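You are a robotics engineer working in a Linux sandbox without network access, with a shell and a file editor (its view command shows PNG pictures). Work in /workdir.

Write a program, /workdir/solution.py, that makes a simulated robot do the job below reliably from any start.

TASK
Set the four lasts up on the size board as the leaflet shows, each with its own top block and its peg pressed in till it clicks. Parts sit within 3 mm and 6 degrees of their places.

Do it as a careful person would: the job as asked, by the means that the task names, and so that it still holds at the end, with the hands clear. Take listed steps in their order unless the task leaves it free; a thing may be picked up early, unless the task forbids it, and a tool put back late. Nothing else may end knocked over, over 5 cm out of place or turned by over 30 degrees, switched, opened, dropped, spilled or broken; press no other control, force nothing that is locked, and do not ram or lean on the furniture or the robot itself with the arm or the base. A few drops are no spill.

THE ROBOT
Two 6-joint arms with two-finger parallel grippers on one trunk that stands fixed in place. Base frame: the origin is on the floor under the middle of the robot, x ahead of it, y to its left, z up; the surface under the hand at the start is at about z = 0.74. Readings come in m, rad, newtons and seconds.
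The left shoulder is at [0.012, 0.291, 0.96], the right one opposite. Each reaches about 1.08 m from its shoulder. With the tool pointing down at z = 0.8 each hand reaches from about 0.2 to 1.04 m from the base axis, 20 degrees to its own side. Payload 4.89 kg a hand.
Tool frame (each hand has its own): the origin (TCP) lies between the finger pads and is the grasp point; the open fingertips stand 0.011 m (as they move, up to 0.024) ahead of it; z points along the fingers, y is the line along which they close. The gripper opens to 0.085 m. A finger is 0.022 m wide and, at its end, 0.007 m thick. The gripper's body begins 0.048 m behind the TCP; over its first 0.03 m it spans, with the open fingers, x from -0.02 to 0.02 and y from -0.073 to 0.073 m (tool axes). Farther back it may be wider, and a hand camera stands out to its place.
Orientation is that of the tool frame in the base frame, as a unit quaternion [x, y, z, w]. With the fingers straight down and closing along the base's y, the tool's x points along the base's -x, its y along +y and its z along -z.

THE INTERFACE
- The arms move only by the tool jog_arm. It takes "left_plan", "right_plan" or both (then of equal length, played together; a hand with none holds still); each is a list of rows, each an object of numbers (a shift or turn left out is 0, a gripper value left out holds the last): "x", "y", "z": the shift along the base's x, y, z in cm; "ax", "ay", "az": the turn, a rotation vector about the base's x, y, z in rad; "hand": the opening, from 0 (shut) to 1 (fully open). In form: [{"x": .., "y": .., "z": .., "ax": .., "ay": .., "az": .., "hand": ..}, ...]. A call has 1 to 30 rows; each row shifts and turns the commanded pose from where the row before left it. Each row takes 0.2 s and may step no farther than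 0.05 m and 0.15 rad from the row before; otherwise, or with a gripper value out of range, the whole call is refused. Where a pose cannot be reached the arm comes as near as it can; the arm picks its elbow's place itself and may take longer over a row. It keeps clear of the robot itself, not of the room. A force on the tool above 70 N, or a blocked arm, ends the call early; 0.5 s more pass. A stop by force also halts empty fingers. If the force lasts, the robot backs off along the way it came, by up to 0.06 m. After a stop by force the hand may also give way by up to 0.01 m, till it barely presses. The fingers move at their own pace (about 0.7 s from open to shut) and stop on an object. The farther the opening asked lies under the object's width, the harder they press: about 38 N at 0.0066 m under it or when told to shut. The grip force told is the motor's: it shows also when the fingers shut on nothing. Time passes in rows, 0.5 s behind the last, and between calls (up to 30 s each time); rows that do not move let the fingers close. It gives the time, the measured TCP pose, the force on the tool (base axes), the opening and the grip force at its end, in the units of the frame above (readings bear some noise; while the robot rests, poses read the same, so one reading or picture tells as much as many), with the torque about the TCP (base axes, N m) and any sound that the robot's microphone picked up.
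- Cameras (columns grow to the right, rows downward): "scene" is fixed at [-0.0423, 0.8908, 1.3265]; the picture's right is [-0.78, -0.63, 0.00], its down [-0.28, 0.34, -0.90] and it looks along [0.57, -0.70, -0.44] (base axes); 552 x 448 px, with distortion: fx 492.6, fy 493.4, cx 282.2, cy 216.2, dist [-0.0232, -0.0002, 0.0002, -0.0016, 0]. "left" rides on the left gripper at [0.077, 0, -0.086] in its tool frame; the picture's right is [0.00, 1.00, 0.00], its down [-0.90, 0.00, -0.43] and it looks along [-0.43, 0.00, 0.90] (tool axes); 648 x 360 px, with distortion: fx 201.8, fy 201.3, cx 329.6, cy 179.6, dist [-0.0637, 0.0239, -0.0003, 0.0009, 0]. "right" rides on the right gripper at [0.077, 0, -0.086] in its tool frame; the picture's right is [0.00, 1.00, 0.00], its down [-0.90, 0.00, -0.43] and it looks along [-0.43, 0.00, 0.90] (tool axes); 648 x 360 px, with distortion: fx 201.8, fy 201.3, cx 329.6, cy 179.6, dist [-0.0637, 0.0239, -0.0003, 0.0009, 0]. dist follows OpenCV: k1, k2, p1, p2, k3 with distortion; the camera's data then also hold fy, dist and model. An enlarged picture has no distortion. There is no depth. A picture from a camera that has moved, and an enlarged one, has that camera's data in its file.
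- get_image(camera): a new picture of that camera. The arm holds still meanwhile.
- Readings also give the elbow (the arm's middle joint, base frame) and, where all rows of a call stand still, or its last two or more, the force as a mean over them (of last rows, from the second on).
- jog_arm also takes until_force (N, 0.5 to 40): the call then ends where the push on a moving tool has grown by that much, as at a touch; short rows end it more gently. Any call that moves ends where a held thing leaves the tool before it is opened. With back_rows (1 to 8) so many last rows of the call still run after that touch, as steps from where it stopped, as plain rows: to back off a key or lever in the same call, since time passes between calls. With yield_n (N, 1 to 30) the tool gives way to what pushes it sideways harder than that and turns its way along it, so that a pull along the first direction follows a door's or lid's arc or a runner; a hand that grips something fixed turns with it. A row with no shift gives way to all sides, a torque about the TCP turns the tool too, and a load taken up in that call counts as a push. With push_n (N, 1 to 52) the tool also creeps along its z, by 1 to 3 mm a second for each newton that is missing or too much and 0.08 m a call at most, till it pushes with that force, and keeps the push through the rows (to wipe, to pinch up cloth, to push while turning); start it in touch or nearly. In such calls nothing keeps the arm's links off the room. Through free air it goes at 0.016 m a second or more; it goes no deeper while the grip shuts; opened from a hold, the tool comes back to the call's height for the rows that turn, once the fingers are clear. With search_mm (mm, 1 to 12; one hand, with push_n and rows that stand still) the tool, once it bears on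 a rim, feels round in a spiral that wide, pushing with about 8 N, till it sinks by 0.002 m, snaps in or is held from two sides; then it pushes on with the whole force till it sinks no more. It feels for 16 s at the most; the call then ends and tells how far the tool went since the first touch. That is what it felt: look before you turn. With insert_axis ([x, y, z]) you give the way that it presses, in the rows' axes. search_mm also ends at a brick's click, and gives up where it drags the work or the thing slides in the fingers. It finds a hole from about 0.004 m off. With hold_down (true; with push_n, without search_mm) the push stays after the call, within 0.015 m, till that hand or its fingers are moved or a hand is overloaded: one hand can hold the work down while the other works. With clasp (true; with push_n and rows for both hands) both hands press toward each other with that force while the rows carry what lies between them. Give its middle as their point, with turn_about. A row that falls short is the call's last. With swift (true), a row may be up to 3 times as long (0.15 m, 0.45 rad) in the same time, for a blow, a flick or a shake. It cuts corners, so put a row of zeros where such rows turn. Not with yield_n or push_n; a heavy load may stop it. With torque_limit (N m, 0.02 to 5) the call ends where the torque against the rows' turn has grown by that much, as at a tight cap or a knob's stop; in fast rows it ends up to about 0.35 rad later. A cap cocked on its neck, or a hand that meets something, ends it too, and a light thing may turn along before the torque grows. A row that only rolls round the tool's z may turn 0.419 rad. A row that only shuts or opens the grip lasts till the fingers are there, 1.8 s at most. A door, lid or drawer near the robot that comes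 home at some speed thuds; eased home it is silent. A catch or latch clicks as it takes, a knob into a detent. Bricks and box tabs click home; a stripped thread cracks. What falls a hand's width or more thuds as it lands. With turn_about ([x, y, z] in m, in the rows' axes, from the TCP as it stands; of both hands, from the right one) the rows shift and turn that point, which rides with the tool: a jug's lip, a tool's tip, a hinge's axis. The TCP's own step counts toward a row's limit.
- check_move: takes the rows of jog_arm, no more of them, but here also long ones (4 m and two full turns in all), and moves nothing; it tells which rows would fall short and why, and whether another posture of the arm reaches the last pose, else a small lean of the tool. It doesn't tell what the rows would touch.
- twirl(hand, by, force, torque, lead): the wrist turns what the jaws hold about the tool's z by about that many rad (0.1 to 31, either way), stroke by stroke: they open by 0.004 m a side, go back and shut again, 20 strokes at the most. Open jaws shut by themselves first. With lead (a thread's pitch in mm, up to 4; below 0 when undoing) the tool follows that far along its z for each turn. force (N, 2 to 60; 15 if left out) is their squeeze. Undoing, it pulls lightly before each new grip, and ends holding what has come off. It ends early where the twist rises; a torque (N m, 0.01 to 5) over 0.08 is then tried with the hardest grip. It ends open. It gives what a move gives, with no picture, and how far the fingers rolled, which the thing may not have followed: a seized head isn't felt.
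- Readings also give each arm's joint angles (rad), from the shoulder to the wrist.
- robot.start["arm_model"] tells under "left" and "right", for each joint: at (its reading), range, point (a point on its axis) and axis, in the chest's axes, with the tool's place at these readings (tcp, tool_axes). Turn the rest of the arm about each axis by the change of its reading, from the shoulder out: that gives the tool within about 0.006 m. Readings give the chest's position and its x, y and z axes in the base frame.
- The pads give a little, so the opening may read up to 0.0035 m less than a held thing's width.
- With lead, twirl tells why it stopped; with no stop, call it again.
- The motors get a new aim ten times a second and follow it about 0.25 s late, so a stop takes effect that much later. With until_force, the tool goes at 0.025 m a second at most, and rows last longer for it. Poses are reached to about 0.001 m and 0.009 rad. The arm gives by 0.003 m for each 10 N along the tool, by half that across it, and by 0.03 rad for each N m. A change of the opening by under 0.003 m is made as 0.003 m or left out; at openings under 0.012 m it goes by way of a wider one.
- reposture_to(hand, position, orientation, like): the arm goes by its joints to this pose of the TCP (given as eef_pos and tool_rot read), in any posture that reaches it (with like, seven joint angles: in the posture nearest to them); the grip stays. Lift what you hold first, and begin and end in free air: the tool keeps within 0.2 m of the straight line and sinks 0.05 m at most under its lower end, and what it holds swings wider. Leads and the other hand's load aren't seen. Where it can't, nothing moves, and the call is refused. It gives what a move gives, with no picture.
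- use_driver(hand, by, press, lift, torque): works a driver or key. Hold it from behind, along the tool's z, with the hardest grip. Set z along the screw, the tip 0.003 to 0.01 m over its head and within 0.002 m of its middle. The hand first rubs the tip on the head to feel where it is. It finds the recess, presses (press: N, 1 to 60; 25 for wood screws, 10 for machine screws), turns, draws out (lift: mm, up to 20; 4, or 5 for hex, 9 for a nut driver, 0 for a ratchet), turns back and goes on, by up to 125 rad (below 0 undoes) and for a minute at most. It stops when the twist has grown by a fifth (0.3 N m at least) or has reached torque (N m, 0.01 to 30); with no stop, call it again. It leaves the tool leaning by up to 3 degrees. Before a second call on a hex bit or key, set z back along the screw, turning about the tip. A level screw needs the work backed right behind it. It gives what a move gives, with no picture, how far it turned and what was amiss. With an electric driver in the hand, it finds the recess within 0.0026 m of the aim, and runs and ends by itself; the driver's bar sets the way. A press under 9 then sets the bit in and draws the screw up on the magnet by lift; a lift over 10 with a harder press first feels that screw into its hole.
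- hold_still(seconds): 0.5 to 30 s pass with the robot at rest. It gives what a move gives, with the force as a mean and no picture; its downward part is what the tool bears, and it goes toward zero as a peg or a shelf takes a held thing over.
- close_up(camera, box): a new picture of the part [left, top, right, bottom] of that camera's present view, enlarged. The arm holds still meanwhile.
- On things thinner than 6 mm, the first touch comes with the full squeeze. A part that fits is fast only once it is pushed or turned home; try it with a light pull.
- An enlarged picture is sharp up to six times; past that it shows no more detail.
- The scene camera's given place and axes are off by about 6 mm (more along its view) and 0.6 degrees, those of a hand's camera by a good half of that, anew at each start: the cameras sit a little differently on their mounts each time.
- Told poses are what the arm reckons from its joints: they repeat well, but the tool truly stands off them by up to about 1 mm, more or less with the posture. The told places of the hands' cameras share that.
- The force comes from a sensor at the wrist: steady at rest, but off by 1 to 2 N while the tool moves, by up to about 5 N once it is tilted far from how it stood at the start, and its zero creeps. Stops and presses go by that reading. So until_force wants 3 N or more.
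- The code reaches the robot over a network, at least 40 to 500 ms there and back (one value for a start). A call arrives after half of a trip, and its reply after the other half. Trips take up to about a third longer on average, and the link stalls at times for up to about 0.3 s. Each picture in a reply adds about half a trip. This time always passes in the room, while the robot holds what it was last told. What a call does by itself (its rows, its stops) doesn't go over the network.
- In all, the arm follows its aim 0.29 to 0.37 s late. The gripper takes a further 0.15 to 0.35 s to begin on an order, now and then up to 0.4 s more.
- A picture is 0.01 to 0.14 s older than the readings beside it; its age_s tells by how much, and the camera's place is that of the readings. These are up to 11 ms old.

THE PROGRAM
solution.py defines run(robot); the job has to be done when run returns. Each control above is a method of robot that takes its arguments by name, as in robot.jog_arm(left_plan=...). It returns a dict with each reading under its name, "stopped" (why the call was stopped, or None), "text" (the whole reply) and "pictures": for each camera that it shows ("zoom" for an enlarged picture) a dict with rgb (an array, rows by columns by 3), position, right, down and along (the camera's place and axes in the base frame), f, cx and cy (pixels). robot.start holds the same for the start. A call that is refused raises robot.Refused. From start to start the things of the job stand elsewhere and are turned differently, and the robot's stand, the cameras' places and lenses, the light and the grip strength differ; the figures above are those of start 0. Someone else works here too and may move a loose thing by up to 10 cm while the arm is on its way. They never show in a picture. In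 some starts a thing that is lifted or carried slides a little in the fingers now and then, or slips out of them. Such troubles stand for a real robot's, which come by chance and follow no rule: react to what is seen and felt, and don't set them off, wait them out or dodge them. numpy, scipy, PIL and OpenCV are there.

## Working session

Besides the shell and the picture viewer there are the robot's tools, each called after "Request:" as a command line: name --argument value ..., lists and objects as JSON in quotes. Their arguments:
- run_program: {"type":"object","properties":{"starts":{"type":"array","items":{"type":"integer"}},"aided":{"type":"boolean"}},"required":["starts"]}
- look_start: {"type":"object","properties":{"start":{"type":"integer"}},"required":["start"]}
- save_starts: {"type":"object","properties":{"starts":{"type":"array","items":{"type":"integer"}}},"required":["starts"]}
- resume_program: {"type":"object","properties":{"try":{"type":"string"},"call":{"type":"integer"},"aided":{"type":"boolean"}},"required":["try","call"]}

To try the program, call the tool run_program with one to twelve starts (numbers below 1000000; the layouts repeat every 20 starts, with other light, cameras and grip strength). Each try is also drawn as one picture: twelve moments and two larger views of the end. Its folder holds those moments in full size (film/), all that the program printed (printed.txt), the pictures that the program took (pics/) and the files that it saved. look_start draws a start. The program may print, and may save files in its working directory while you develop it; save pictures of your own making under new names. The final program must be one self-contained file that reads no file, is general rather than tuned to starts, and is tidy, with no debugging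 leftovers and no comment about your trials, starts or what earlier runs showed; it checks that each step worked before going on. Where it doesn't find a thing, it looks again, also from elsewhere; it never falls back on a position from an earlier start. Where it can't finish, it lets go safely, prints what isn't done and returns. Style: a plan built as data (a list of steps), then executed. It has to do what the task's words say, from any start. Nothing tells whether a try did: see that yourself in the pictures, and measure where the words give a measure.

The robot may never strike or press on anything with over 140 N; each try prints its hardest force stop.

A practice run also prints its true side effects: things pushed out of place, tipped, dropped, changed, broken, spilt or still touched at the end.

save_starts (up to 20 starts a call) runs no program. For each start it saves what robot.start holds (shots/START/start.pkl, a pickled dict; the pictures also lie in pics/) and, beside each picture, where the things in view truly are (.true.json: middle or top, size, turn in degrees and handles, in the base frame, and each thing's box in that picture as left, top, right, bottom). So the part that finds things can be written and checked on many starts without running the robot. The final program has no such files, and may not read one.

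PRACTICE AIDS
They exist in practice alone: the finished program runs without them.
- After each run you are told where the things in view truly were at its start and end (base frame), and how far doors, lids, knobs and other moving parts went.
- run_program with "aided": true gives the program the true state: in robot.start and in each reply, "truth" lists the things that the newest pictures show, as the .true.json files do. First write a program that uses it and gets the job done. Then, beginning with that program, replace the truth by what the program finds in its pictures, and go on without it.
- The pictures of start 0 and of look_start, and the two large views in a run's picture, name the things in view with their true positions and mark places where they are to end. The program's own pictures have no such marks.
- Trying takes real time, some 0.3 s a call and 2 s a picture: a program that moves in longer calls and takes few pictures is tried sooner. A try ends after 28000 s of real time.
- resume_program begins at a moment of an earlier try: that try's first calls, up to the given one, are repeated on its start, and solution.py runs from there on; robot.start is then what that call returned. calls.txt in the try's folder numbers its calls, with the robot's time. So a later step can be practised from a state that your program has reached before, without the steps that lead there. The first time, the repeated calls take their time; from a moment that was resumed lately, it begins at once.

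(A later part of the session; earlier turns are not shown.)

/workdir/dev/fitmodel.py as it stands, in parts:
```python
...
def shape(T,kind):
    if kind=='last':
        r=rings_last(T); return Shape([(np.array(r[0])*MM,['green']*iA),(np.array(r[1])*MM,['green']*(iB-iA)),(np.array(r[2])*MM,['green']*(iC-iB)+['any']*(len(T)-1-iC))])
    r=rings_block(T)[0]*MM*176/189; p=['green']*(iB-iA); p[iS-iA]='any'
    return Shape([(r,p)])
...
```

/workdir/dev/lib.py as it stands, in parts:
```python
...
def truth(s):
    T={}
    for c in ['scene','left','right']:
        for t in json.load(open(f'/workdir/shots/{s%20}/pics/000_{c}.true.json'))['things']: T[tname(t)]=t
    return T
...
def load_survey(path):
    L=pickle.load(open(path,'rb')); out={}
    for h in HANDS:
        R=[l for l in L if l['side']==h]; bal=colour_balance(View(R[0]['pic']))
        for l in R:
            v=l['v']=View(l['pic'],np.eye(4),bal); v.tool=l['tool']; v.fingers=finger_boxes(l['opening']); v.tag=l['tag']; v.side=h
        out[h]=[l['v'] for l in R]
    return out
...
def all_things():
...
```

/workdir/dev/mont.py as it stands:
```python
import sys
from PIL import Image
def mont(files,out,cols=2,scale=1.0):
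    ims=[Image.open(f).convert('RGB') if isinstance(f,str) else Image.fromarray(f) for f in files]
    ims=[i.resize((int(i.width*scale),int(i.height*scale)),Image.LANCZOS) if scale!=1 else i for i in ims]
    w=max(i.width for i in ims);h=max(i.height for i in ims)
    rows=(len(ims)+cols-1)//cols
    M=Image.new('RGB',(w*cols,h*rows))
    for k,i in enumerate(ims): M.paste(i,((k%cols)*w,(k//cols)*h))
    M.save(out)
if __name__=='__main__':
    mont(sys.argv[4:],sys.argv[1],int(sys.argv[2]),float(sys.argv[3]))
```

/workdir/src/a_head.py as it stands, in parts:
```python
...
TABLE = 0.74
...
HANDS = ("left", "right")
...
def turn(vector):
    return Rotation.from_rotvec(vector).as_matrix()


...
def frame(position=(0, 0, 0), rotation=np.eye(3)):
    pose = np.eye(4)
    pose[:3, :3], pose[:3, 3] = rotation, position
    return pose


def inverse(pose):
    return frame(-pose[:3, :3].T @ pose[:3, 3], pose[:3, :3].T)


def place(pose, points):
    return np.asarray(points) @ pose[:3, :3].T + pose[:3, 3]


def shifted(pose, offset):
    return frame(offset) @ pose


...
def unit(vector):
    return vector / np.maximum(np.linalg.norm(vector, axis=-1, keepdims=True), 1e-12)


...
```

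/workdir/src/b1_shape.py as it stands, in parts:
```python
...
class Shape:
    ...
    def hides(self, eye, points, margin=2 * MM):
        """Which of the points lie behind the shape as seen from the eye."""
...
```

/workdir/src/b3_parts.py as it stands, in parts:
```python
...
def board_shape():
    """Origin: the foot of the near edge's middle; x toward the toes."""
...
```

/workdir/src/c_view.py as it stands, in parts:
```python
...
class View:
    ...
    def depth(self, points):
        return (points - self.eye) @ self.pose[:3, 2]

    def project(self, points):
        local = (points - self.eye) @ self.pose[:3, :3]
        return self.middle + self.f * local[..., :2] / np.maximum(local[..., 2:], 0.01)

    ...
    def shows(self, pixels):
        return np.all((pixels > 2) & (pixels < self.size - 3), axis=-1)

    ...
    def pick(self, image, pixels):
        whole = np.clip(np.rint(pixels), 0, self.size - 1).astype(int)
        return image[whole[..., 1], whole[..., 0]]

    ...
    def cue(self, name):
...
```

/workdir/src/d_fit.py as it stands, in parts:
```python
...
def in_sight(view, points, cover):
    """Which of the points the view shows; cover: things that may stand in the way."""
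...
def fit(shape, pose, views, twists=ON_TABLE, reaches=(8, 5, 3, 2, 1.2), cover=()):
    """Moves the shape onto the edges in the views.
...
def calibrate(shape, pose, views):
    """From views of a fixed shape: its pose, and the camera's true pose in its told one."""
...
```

View /workdir/pics/a.png

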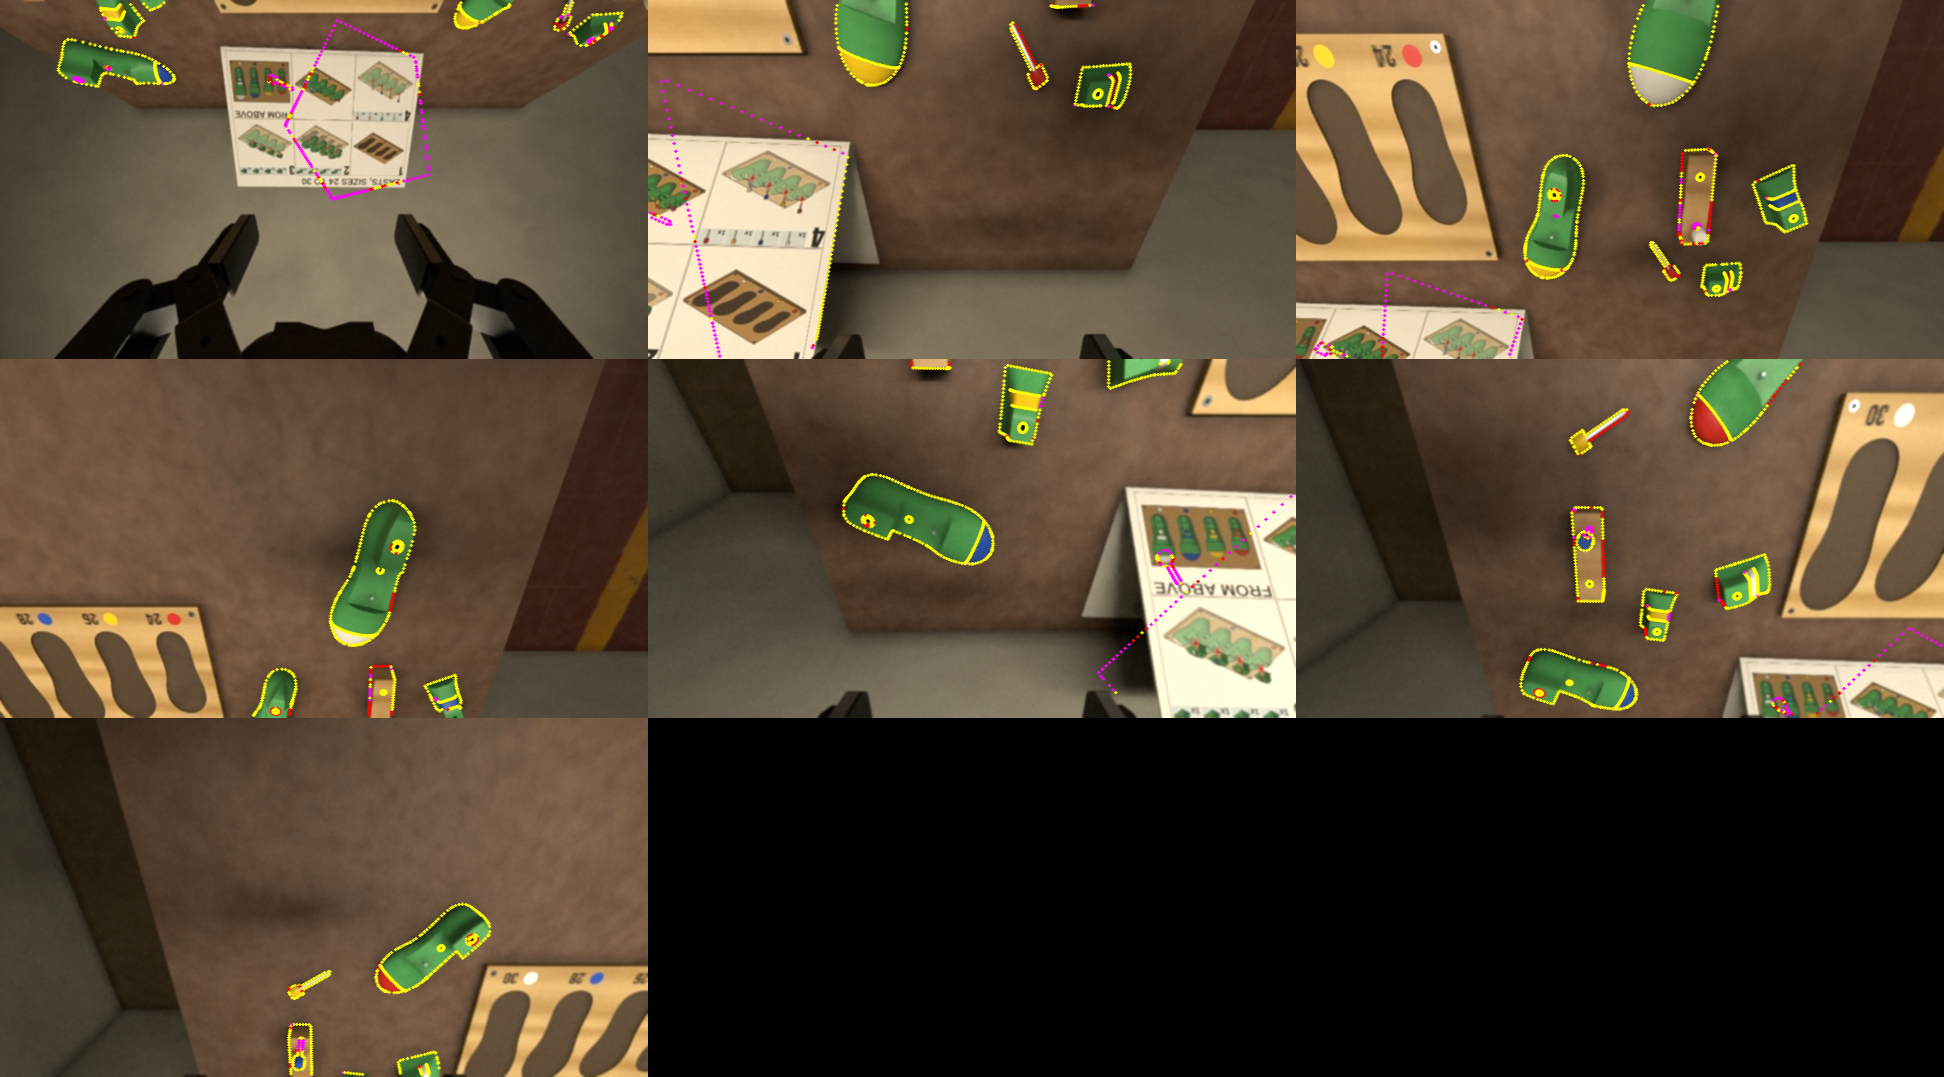

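```bash
cd /workdir && cat > dev/prep.py <<'EOF'
# calibrated survey views and truth-seeded poses of all things
exec(open('dev/lib.py').read())
B=board_shape(); OUT={}
for p in sorted(glob.glob('runs/0[01][0189]_*/log.pkl'),key=lambda p:p[14:16]):
    n=int(p[14:16]); S=load_survey(p); TR=truth(n); M={}
    for h in HANDS:
        v=S[h][0]; fs=[fit(B,frame((x,y,TABLE)),[v],reaches=(15,10,6,4,3)) for x in (0.464,0.514,0.564,0.614) for y in (-0.06,-0.01,0.04,0.09)]
        f,m=calibrate(B,max(fs,key=lambda f:f.score).pose,[v for v in S[h] if v.tag=='cal']); M[h]=m
        for v in S[h]: v.pose=v.told@m
    V=[v for h in HANDS for v in S[h] if v.tag in('survey','leaflet')]; P={'board':f.pose}
    for t in all_things():
        if t.name not in TR: continue
        tr=TR[t.name]; pts=t.shape.points; mid=(pts.min(0)+pts.max(0))/2; c=[]
        if 'peg' in t.name:
            c=[frame(rotation=turn(Z*np.radians(a)))@t.rests[1] for a in range(0,360,6)] if tr['tilt'] else [t.rests[0]]
        else: c=[frame(rotation=turn(Z*np.radians(tr['yaw']+(90 if t.name=='leaflet' else 0))))@t.rests[0]]
        c=[shifted(q,(np.array(tr['centre'])-place(q,mid))*(1,1,0)) for q in c]
        vs=[v for v in V if v.shows(v.project(np.array(tr['centre']))) and v.depth(np.array(tr['centre']))>0]
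        if len(c)>1: c=[max(c,key=lambda q:sum(v.pick(v.cue(t.paint),v.project(place(q,Z*0.0075))) +v.pick(v.cue('steel'),v.project(place(q,-Z*np.linspace(0.005,0.04,8)[:,None]))).mean() for v in vs))]
        P[t.name]=fit(t.shape,c[0],vs,reaches=(4,3,2,2)).pose if t.name!='leaflet' and not ('peg' in t.name and not tr['tilt']) else c[0]
    OUT[n]=dict(path=p,M=M,P=P)
pickle.dump(OUT,open('dev/prep.pkl','wb'))
EOF
python3 dev/prep.py; cat >> dev/lib.py <<'EOF'
def survey_set(n):
    D=pickle.load(open('/workdir/dev/prep.pkl','rb'))[n]; S=load_survey('/workdir/'+D['path'])
    for h in HANDS:
        for v in S[h]: v.pose=v.told@D['M'][h]
    return S,[v for h in HANDS for v in S[h] if v.tag in('survey','leaflet')],D['P']
EOF
cat > dev/paintstat.py <<'EOF'
exec(open('dev/lib.py').read())
R={}; T=all_things()
for n in range(20,40):
    S,V,P=survey_set(n)
    for t in T:
        if t.name not in P: continue
        pose=P[t.name]; sh=t.shape; pts=place(pose,sh.skin); nr=sh.normals[sh.skin_face]@pose[:3,:3].T; pa=sh.paints[sh.skin_face]
        for v in V:
            k=(np.sum(nr*unit(v.eye-pts),1)>0.7)&in_sight(v,pts,[])&(v.depth(pts)>0)&~sh.hides(place(inverse(pose),v.eye),sh.skin)&(pts[:,2]>(0.778 if t.name in('white peg','blue peg') else 0))
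            for name in set(pa):
                q=k&(pa==name)
                if q.sum()>3:
                    c=np.log(np.median(v.pick(v.rgb*v.balance,v.project(pts[q])),0)+6); R.setdefault(name+' '+t.name.split()[-1],[]).append([c.mean(),c[0]-c[1],c[1]-c[2]])
    for v in V:
        for nm,p in (('table',[0.4,0.3*(1 if v.side=='left' else -1),TABLE]),('table',[0.9,0.55*(1 if v.side=='left' else -1),TABLE]),('wall',[1.2,0.4*(1 if v.side=='left' else -1),0.8]),('board',place(P['board'],[0.1,0.17*(1 if v.side=='left' else -1),0.014]))):
            px=v.project(np.array(p))
            if v.shows(px): c=np.log(v.pick(v.rgb*v.balance,px)+6); R.setdefault(nm,[]).append([c.mean(),c[0]-c[1],c[1]-c[2]])
for k in sorted(R):
    a=np.array(R[k]); print('%-14s'%k,len(a),*['%s %s'%(nm,np.percentile(a[:,i],[2,15,50,85,98]).round(2)) for i,nm in enumerate(['L','r-g','g-b'])])
EOF
python3 dev/paintstat.py
```

```text
blue block     28 L [4.1  4.21 4.44 4.59 4.89] r-g [-0.7  -0.64 -0.55 -0.45 -0.36] g-b [-0.71 -0.66 -0.54 -0.42 -0.35]
blue last      30 L [4.36 4.45 4.52 4.68 4.84] r-g [-0.64 -0.62 -0.57 -0.47 -0.4 ] g-b [-0.8  -0.77 -0.72 -0.62 -0.56]
blue peg       36 L [4.22 4.41 4.58 4.72 4.79] r-g [-0.55 -0.51 -0.44 -0.36 -0.23] g-b [-0.73 -0.72 -0.7  -0.67 -0.62]
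board          80 L [4.9  5.04 5.11 5.2  5.27] r-g [0.12 0.15 0.18 0.21 0.25] g-b [0.24 0.28 0.34 0.4  0.43]
green block    227 L [4.07 4.27 4.52 4.74 4.93] r-g [-0.66 -0.63 -0.58 -0.52 -0.43] g-b [0.37 0.42 0.46 0.49 0.53]
green last     183 L [4.21 4.51 4.67 4.83 4.99] r-g [-0.69 -0.66 -0.61 -0.53 -0.42] g-b [0.3  0.4  0.45 0.49 0.52]
red block      29 L [3.93 4.13 4.28 4.49 4.72] r-g [0.45 0.67 0.89 1.02 1.27] g-b [0.1  0.13 0.25 0.42 0.47]
red last       26 L [4.05 4.1  4.38 4.55 4.61] r-g [1.02 1.17 1.27 1.35 1.41] g-b [0.03 0.07 0.12 0.17 0.25]
red peg        52 L [3.74 4.06 4.33 4.55 4.79] r-g [0.48 0.95 1.12 1.22 1.26] g-b [-0.01  0.05  0.09  0.14  0.17]
steel peg      93 L [4.42 4.77 5.05 5.31 5.47] r-g [-0.03 -0.02  0.01  0.05  0.13] g-b [-0.09 -0.05 -0.02  0.02  0.16]
table          140 L [3.96 4.13 4.31 4.52 4.65] r-g [0.01 0.15 0.2  0.24 0.26] g-b [0.04 0.07 0.13 0.15 0.22]
wall           38 L [4.58 4.67 4.8  5.41 5.49] r-g [-0.03 -0.01  0.01  0.04  0.18] g-b [-0.01  0.02  0.04  0.06  0.32]
white block    30 L [4.92 5.14 5.31 5.46 5.57] r-g [-0.07 -0.04 -0.02  0.01  0.04] g-b [-0.04 -0.02 -0.    0.01  0.04]
white last     24 L [5.15 5.22 5.33 5.43 5.52] r-g [-0.06 -0.04 -0.03  0.01  0.02] g-b [-0.03 -0.02 -0.01  0.01  0.02]
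white leaflet  80 L [4.95 5.18 5.35 5.45 5.58] r-g [-0.03 -0.02  0.01  0.06  0.11] g-b [-0.05 -0.02 -0.    0.02  0.1 ]
white peg      40 L [4.98 5.09 5.26 5.46 5.55] r-g [-0.04 -0.03 -0.02  0.01  0.04] g-b [-0.04 -0.03 -0.01  0.01  0.02]
yellow block   37 L [4.4  4.58 4.81 5.   5.19] r-g [0.02 0.09 0.12 0.16 0.21] g-b [0.74 0.97 1.19 1.45 1.58]
yellow last    23 L [4.5  4.69 4.78 4.87 4.91] r-g [0.1  0.12 0.14 0.17 0.18] g-b [1.25 1.31 1.5  1.55 1.56]
yellow peg     45 L [4.4  4.63 4.88 5.02 5.08] r-g [0.09 0.13 0.16 0.2  0.22] g-b [0.93 1.07 1.22 1.4  1.59]
```

```bash
cd /workdir && ls && ls src dev && wc -l src/*.py && cat src/a_head.py src/b1_shape.py
```

```text
dev
pics
runs
shots
solution.py
src
start0
dev:
build.py
cal0.pkl
cal0.py
cal1.pkl
cal1.py
calf.py
carve.py
colstat.py
data0.py
det.py
exlib.py
fitboard.py
fitmodel.py
handviz.py
lib.py
marks.py
model.pkl
mont.py
orth.py
orth2.py
paintstat.py
prep.pkl
prep.py
t1.py
table.txt
tr.py
x1.py
x2.py

src:
a_head.py
b1_shape.py
b2_table.py
b3_parts.py
b4_hand.py
c_view.py
d_fit.py
e_arm.py
   83 src/a_head.py
   91 src/b1_shape.py
   27 src/b2_table.py
  108 src/b3_parts.py
   39 src/b4_hand.py
  132 src/c_view.py
  135 src/d_fit.py
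  137 src/e_arm.py
  752 total
"""Sets four shoe lasts up on the size board: lasts into their pockets, top blocks onto
the lasts, pegs through the blocks till they click.

Things are found by fitting their shapes to the edges in the hand cameras' pictures.
Lengths are in metres unless a name or comment says mm; a pose is a 4 x 4 matrix.
"""
import functools
import itertools
from collections import namedtuple

import cv2
import numpy as np
from scipy.spatial import ConvexHull, cKDTree
from scipy.spatial.transform import Rotation

MM = 0.001
TABLE = 0.74
COLOURS = ("white", "blue", "yellow", "red")
HANDS = ("left", "right")
X, Y, Z = np.eye(3)


# ---------------------------------------------------------------- poses

def turn(vector):
    return Rotation.from_rotvec(vector).as_matrix()


def rotvec(matrix):
    return Rotation.from_matrix(matrix[:3, :3]).as_rotvec()


def frame(position=(0, 0, 0), rotation=np.eye(3)):
    pose = np.eye(4)
    pose[:3, :3], pose[:3, 3] = rotation, position
    return pose


def inverse(pose):
    return frame(-pose[:3, :3].T @ pose[:3, 3], pose[:3, :3].T)


def place(pose, points):
    return np.asarray(points) @ pose[:3, :3].T + pose[:3, 3]


def shifted(pose, offset):
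    return frame(offset) @ pose


def turned(pose, vector, about):
    return frame(about, turn(vector)) @ frame(-np.asarray(about)) @ pose


def difference(start, end):
    """The shift and the turn from one pose to another, in the base frame."""
    return np.r_[end[:3, 3] - start[:3, 3], rotvec(end[:3, :3] @ start[:3, :3].T)]


def unit(vector):
    return vector / np.maximum(np.linalg.norm(vector, axis=-1, keepdims=True), 1e-12)


def wrap(angle):
    return (angle + np.pi) % (2 * np.pi) - np.pi


def angle_between(a, b):
    return float(np.arccos(np.clip(unit(a) @ unit(b), -1, 1)))


def swing(a, b):
    """The shortest turn that takes direction a to direction b."""
    axis = np.cross(a, b)
    if np.linalg.norm(axis) < 1e-9:
        axis = np.cross(a, X if abs(a[0]) < 0.9 else Y)
    return turn(unit(axis) * angle_between(a, b))


def heading(vector):
    return float(np.arctan2(vector[1], vector[0]))


# ---------------------------------------------------------------- shapes

class Shape:
    """A closed triangle mesh with the lines that show on it.

    lofts: (rings, paints) each; rings are closed sections of equal length, paints name
    the colour between one ring and the next. marks: (line, surface normal, cue) each;
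    walking along the line, the cue is strong on the left and weak on the right.
    rimmed: whether the silhouette counts among its lines.
    """

    def __init__(self, lofts, marks=(), rimmed=True):
        self.rimmed = rimmed
        points, faces, paints = [], [], []
        for rings, colours in lofts:
            rings = np.asarray(rings)
            count, size = rings.shape[:2]
            index = sum(map(len, points)) + np.arange(count * size).reshape(count, size)
            points.append(rings.reshape(-1, 3))
            following = np.roll(index, -1, axis=1)
            for i, j in itertools.product(range(count - 1), range(size)):
                a, b, c, d = index[i, j], following[i, j], following[i + 1, j], index[i + 1, j]
                faces += [(a, b, c), (a, c, d)]
                paints += 2 * [colours[i] if isinstance(colours[i], str) else colours[i][j]]
            for ring, paint in ((index[0, ::-1], colours[0]), (index[-1], colours[-1])):
                for j in range(size // 2 - 1):
                    faces += [(ring[j], ring[j + 1], ring[-j - 2]), (ring[j], ring[-j - 2], ring[-j - 1])]
                    paints += 2 * [paint]
        self.points, self.faces, self.paints = np.concatenate(points), np.array(faces), np.array(paints)
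        corners = self.points[self.faces]
        self.middles = corners.mean(axis=1)
        spans = np.cross(corners[:, 1] - corners[:, 0], corners[:, 2] - corners[:, 0])
        self.normals, self.areas = unit(spans), np.linalg.norm(spans, axis=1) / 2
        owner = {(face[k], face[(k + 1) % 3]): n for n, face in enumerate(faces) for k in range(3)}
        self.edges = np.array(list(owner))
        self.own_face = np.array(list(owner.values()))
        self.far_face = np.array([owner[b, a] for a, b in owner])
        volumes = np.linalg.det(corners)
        self.centre = volumes @ corners.sum(axis=1) / (4 * volumes.sum())
        self.radius = np.linalg.norm(self.points - self.centre, axis=1).max()
        self.marks = [np.concatenate(column) for column in zip(*(self._mark(*mark) for mark in marks))]
        self.skin, self.skin_face = self._scatter(600)

    @staticmethod
    def _mark(line, normal, cue):
        line = np.asarray(line, float)
        normals = np.broadcast_to(normal, (len(line) - 1, 3))
        return (line[1:] + line[:-1]) / 2, unit(np.diff(line, axis=0)), normals, np.full(len(normals), cue)

    def _scatter(self, count):
        """Points spread evenly over the surface, and the face of each."""
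        steps = (np.arange(count) + 0.5) / count
        face = np.searchsorted(np.cumsum(self.areas), steps * self.areas.sum())
        u, v = (np.outer([0.7548777, 0.5698403], np.arange(count)) + 0.5) % 1
        weights = np.stack([1 - np.sqrt(u), np.sqrt(u) * (1 - v), np.sqrt(u) * v], axis=1)
        return np.einsum("nk,nkd->nd", weights, self.points[self.faces[face]]), face

    def rim(self, eye, spacing):
        """Samples along the edges where the surface turns away from the eye: (edge, fraction)."""
        facing = np.einsum("ij,ij->i", self.normals, eye - self.middles) > 0
        edge = np.flatnonzero(facing[self.own_face] & ~facing[self.far_face])
        ends = self.points[self.edges[edge]]
        reach = np.r_[0, np.cumsum(np.linalg.norm(ends[:, 1] - ends[:, 0], axis=1))]
        stops = np.arange(spacing / 2, reach[-1], spacing)
        k = np.searchsorted(reach, stops) - 1
        return edge[k], (stops - reach[k]) / (reach[k + 1] - reach[k])

    def hides(self, eye, points, margin=2 * MM):
        """Which of the points lie behind the shape as seen from the eye."""
        front = np.einsum("ij,ij->i", self.normals, eye - self.middles) > 0
        a, b, c = (self.points[self.faces[front, k]] - eye for k in range(3))
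        rays = points - eye
        sides = [rays @ np.cross(p, q).T for p, q in ((b, a), (c, b), (a, c))]
        through = (sides[0] > 0) & (sides[1] > 0) & (sides[2] > 0)
        limit = 1 - margin / np.linalg.norm(rays, axis=1)
        nearer = np.einsum("ij,ij->i", a, self.normals[front]) > limit[:, None] * (rays @ self.normals[front].T)
        return (through & nearer).any(axis=1)


def circle(centre, radius, count=16):
    angles = np.linspace(0, 2 * np.pi, count + 1)
    return np.asarray(centre) + radius * np.stack([np.cos(angles), np.sin(angles), 0 * angles], axis=1)


def section_ring(row):
    """A row of LAST_SECTIONS as a closed ring, up the left side and down the right."""
    width, height = np.reshape(row[2:], (-1, 2)).T
    y = row[1] + np.r_[width, -width[::-1]]
    return np.stack([np.full(len(y), row[0]), y, np.r_[height, height[::-1]]], axis=1)
```

```bash
cd /workdir && cut -c1-200 src/b2_table.py | head -40; cat src/b3_parts.py src/b4_hand.py
```

```text
# Sections through the largest last with its block on, from heel to toe, in mm: x, the middle's y,
# then (half width, height) from the sole up. The other sizes are scaled copies.
LAST_SECTIONS = MM * np.array([
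    [-94.5, 0.7, 3.5, 0.0, 3.0, 9.3, 2.0, 20.6, 0.9, 31.8, 1.0, 35.2, 0.8, 38.0, 0.8, 45.1, 0.6, 45.8],
    [-92.5, 0.6, 9.4, 0.0, 9.5, 9.1, 8.4, 20.7, 5.8, 31.8, 4.7, 37.7, 4.6, 43.3, 4.1, 57.6, 3.5, 61.7],
    [-88.5, 0.4, 16.1, 0.0, 16.9, 8.9, 15.9, 20.8, 13.4, 31.8, 10.2, 38.7, 8.3, 45.8, 8.2, 63.9, 8.0, 70.7],
    [-82.0, 0.4, 21.3, 0.0, 22.4, 9.0, 21.4, 20.9, 18.3, 31.8, 14.1, 38.8, 11.5, 46.5, 11.5, 66.1, 10.7, 75.6],
    [-74.0, 0.4, 24.3, 0.0, 26.0, 9.5, 24.6, 20.9, 20.8, 31.8, 16.4, 38.9, 13.1, 46.8, 13.2, 66.7, 12.1, 75.6],
    [-64.0, 0.6, 25.8, 0.0, 27.7, 9.4, 26.1, 21.0, 21.8, 31.8, 17.5, 39.1, 13.9, 47.1, 13.7, 67.0, 13.0, 75.6],
    [-51.0, 1.1, 25.8, 0.0, 27.6, 9.0, 26.4, 21.1, 21.7, 31.8, 17.5, 39.4, 13.9, 47.6, 13.4, 67.4, 13.0, 75.6],
    [-37.8, 1.7, 25.5, 0.0, 27.5, 8.7, 26.3, 20.9, 22.1, 31.8, 17.5, 39.5, 13.9, 47.9, 13.7, 67.6, 13.1, 75.6],
    [-26.0, 2.1, 25.7, 0.0, 27.5, 8.7, 26.2, 20.8, 22.2, 31.8, 17.8, 39.6, 13.9, 48.0, 13.8, 67.6, 13.4, 75.6],
    [-17.0, 2.5, 25.8, 0.0, 27.7, 8.7, 26.4, 20.8, 22.3, 31.8, 18.0, 39.7, 14.1, 48.0, 13.7, 67.6, 13.4, 75.6],
    [-12.5, 2.7, 26.2, 0.0, 28.0, 8.8, 26.6, 20.9, 22.6, 31.8, 18.4, 39.8, 14.5, 48.1, 14.0, 66.8, 13.3, 74.7],
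    [-6.7, 2.7, 27.0, 0.0, 28.6, 9.0, 27.3, 20.9, 22.7, 31.8, 19.2, 40.2, 15.8, 48.7, 14.5, 64.4, 12.8, 71.0],
    [4.9, 2.8, 28.8, 0.0, 30.6, 8.9, 28.8, 20.2, 23.5, 31.8, 21.0, 40.1, 17.9, 48.1, 15.1, 58.2, 12.0, 62.3],
    [14.0, 2.3, 31.2, 0.0, 32.7, 8.4, 30.8, 19.7, 24.7, 31.8, 22.3, 39.1, 19.1, 46.0, 14.8, 52.5, 10.6, 55.6],
    [24.6, 1.5, 33.5, 0.0, 35.2, 7.7, 33.3, 19.4, 26.2, 31.8, 23.2, 36.9, 19.3, 41.9, 14.1, 45.7, 8.7, 47.8],
    [35.0, 0.8, 35.3, 0.0, 36.9, 8.1, 35.1, 18.4, 29.3, 27.7, 24.4, 32.3, 19.0, 35.8, 13.3, 38.4, 7.5, 40.2],
    [46.0, 0.3, 35.6, 0.0, 37.2, 7.0, 35.5, 16.5, 29.6, 24.2, 24.7, 28.2, 18.9, 31.3, 12.9, 33.5, 7.1, 35.0],
    [56.0, -0.3, 34.7, 1.3, 36.5, 6.5, 34.5, 15.0, 28.8, 21.9, 23.8, 25.2, 18.2, 27.9, 12.4, 30.3, 6.5, 31.1],
    [66.3, -0.9, 32.4, 2.7, 34.0, 7.2, 32.0, 14.7, 26.9, 20.3, 22.3, 23.3, 17.1, 25.9, 11.6, 28.0, 5.7, 28.6],
    [77.0, -1.6, 27.5, 3.9, 28.6, 8.3, 26.9, 14.0, 22.8, 18.4, 19.4, 21.1, 14.9, 22.9, 9.8, 24.5, 4.6, 25.6],
    [86.0, -2.2, 20.3, 5.6, 20.9, 9.6, 19.5, 13.7, 16.5, 16.3, 14.5, 17.9, 11.1, 19.6, 7.1, 20.7, 3.1, 21.4],
    [91.5, -2.7, 11.9, 7.0, 12.0, 9.6, 11.2, 12.4, 9.6, 13.4, 8.7, 14.1, 6.4, 15.0, 4.0, 16.1, 1.4, 16.3],
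    [94.5, -3.0, 2.6, 8.0, 2.6, 8.9, 2.6, 10.1, 2.5, 10.2, 2.5, 10.3, 1.6, 10.4, 0.3, 10.9, 0.3, 11.5],
])
NOTCH_BACK, STRIPE, NOTCH_FRONT, TOE_CAP = 7, 11, 14, 18    # rows of LAST_SECTIONS
SEAT, LAST_TOP = 31.8 * MM, 75.6 * MM
PEG_HOLE, THIMBLE = MM * np.array([-23.6, 2.1, 0]), MM * np.array([-62.4, 0.2, 0])
BLOCK_PLAY = 0.6 * MM
SCALE = {"white": 1.0, "blue": 176 / 189, "yellow": 163 / 189, "red": 150 / 189}
HEAD_RADIUS, HEAD_LENGTH, SHAFT_RADIUS, PEG_BITE = 8 * MM, 15 * MM, 3 * MM, 10 * MM
BOARD_SIZE, POCKET_DEPTH, POCKET_PLAY = MM * np.array([235.5, 359.2, 14]), 4 * MM, 0.5 * MM
DOT_X, DOT_RADIUS, DOT_SHIFT, HEEL_X = 16.7 * MM, 9.0 * MM, 13.5 * MM, 35.8 * MM
POCKET_Y = {"white": -131.7 * MM, "blue": -41.6 * MM, "yellow": 46.4 * MM, "red": 131.6 * MM}
HOLDER_SIZE, HOLDER_HOLE, HOLDER_FLOOR = MM * np.array([100, 30, 36]), 28 * MM, 5 * MM
LEAFLET_SIZE = np.array([0.193, 0.42, 0.265])


def last_rings(colour, first, final, levels=slice(None)):
    return np.array([section_ring(np.r_[row[:2], row[2:].reshape(-1, 2)[levels].ravel()])
                     for row in SCALE[colour] * LAST_SECTIONS[first:final + 1]])


def paint_border(ring, toward):
    """Marks along an open run of a ring, between green and a colour that lies toward +x or -x."""
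    line = ring[::-toward]
    return [(np.linspace(a, b, 2 + int(np.linalg.norm(b - a) / (2 * MM))),
             unit(np.cross(toward * X, b - a)), "green") for a, b in zip(line, line[1:])]


def last_shape(colour):
    """Origin: the middle of the sole; x toward the toe."""
    scale, final = SCALE[colour], len(LAST_SECTIONS) - 1
    fore = last_rings(colour, NOTCH_FRONT, final)
    thimble = scale * (THIMBLE + LAST_TOP * Z)
    return Shape(
        [(last_rings(colour, 0, NOTCH_BACK), NOTCH_BACK * ["green"]),
         (last_rings(colour, NOTCH_BACK, NOTCH_FRONT, slice(4)), (NOTCH_FRONT - NOTCH_BACK) * ["green"]),
         (fore, (TOE_CAP - NOTCH_FRONT) * ["green"] + (final - TOE_CAP) * [colour])],
        [(circle(thimble, 6 * MM)[::-1], Z, "green"),
         (circle(thimble, 3.8 * MM)[::-1], Z, "light"),
         (circle(scale * (PEG_HOLE + SEAT * Z), 3.4 * MM)[::-1], Z, "light")]
        + paint_border(fore[TOE_CAP - NOTCH_FRONT], 1))


def block_shape(colour):
    """It shares its last's frame: seated, both have the same pose."""
    rings = last_rings(colour, NOTCH_BACK, NOTCH_FRONT, slice(3, None))
    rings[0, :, 0] += BLOCK_PLAY
    rings[-1, :, 0] -= BLOCK_PLAY
    stripe, paints = STRIPE - NOTCH_BACK, (len(rings) - 1) * ["green"]
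    paints[stripe] = 2 * ["green"] + 5 * [colour] + 3 * ["green"]
    return Shape([(rings, paints)],
                 [(circle(SCALE[colour] * (PEG_HOLE + LAST_TOP * Z), 3.7 * MM, 24)[::-1], Z, "light")]
                 + paint_border(rings[stripe, 2:-2], 1) + paint_border(rings[stripe + 1, 2:-2], -1))


def shaft_length(colour):
    return SCALE[colour] * (LAST_TOP - SEAT) + PEG_BITE


def peg_shape(colour):
    """Origin: the underside of the head; z from the tip toward the head."""
    length = shaft_length(colour)
    shaft = [(1.2 * MM, -length), (SHAFT_RADIUS, 3.5 * MM - length), (SHAFT_RADIUS, 0)]
    head = [(HEAD_RADIUS, 0), (HEAD_RADIUS, HEAD_LENGTH - 1.4 * MM), (HEAD_RADIUS - 1.2 * MM, HEAD_LENGTH)]
    return Shape([([circle(z * Z, radius, 24)[:-1] for radius, z in profile], 2 * [paint])
                  for profile, paint in ((shaft, "steel"), (head, colour))])


def rectangle(x0, x1, y0, y1):
    return np.array([(x0, y0, 0), (x1, y0, 0), (x1, y1, 0), (x0, y1, 0)])


def pocket_pose(colour):
    """Where a last sits, in the board's frame."""
    return frame((HEEL_X - SCALE[colour] * LAST_SECTIONS[0, 0], POCKET_Y[colour], BOARD_SIZE[2] - POCKET_DEPTH))


def dot_place(colour):
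    return np.array([DOT_X, POCKET_Y[colour] + DOT_SHIFT, BOARD_SIZE[2]])


def board_shape():
    """Origin: the foot of the near edge's middle; x toward the toes."""
    length, width, height = BOARD_SIZE
    marks = []
    for colour in COLOURS:
        rows = SCALE[colour] * LAST_SECTIONS
        half = rows[:, 2::2].max(axis=1)
        rim = np.c_[np.r_[rows[:, 0], rows[::-1, 0]], np.r_[rows[:, 1] + half, (rows[:, 1] - half)[::-1]]]
        run = unit(np.roll(rim, -1, axis=0) - np.roll(rim, 1, axis=0))
        rim = np.c_[rim + POCKET_PLAY * run[:, ::-1] * (-1, 1), np.full(len(rim), POCKET_DEPTH)]
        marks += [(place(pocket_pose(colour), np.vstack([rim, rim[:1]])), Z, "light"),
                  (circle(dot_place(colour), DOT_RADIUS, 20), Z, "any")]
    foot = rectangle(0, length, -width / 2, width / 2)
    return Shape([([foot, foot + height * Z], ["wood"])], marks, rimmed=False)


def holder_shape():
    """Origin: the middle of its foot; x along its two holes."""
    length, width, height = HOLDER_SIZE
    foot = rectangle(-length / 2, length / 2, -width / 2, width / 2)
    return Shape([([foot, foot + height * Z], ["wood"])],
                 [(circle((x, 0, height), 3.5 * MM)[::-1], Z, "light") for x in (-HOLDER_HOLE, HOLDER_HOLE)])


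def leaflet_shape():
    """The wedge under the sheet. Origin: the middle of its front edge; it leans toward +x."""
    depth, width, height = LEAFLET_SIZE
    rings = [rectangle(part * depth, depth + MM, -width / 2, width / 2) + part * height * Z
             for part in np.linspace(0, 1, 25)]
    return Shape([(rings, 24 * ["white"])])
DOWN = np.diag([-1.0, 1.0, -1.0])
FULL_OPENING, PAD_HALF_WIDTH = 85 * MM, 11 * MM


def fingertip(opening):
    """How far the fingertips stand ahead of the TCP."""
    return 0.011 + 0.0546 * (np.sqrt(1 - ((opening / 2 - 0.0052) / 0.05715) ** 2) - 0.757)


def finger_boxes(opening):
    """The fingers and the palm as boxes (low corner, high corner) in the tool frame."""
    gap, tip = opening / 2 / MM, fingertip(opening) / MM
    finger = [(11, gap, gap + 7, tip - 38, tip),
              (8, gap + 7, gap + 13.5, tip - 38, tip - 5),
              (19.5, gap - 1, gap + 14, tip - 52, tip - 38),
              (14, gap + 14, gap + 32, tip - 56, tip - 36),
              (14, gap / 2 + 22, 0.6 * gap + 48, -48, tip - 52),
              (19.5, 0.75 * gap - 3, 0.8 * gap + 15, -48, tip - 52)]
    return MM * np.array([box for half, near, far, back, front in finger for box in (
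        ((-half, near, back), (half, far, front)), ((-half, -far, back), (half, -near, front)))]
        + [((-20, -73, -100), (20, 73, -48))])


BODY_BOXES = MM * np.array([((-39, -42, -300), (39, 42, -98)), ((-55, -18, -124), (-30, 18, -79)),
                            ((39, -14, -125), (99, 14, -82))])
WRIST_BALL = 0.065 * unit(np.array([step for step in itertools.product(range(-2, 3), repeat=3) if any(step)]))


def box_points(low, high, spacing):
    axes = [np.linspace(a, b, 2 + int((b - a) / spacing)) for a, b in zip(low, high)]
    grid = np.stack(np.meshgrid(*axes), axis=-1).reshape(-1, 3)
    return grid[(np.isclose(grid, low) | np.isclose(grid, high)).any(axis=1)]


@functools.lru_cache(maxsize=None)
def hand_points(opening):
    """Points on the hand's surface, in the tool frame."""
    boxes = np.concatenate([finger_boxes(opening), BODY_BOXES])
    return np.vstack([box_points(low, high, 6 * MM if high[2] > 0 else 14 * MM) for low, high in boxes])
```

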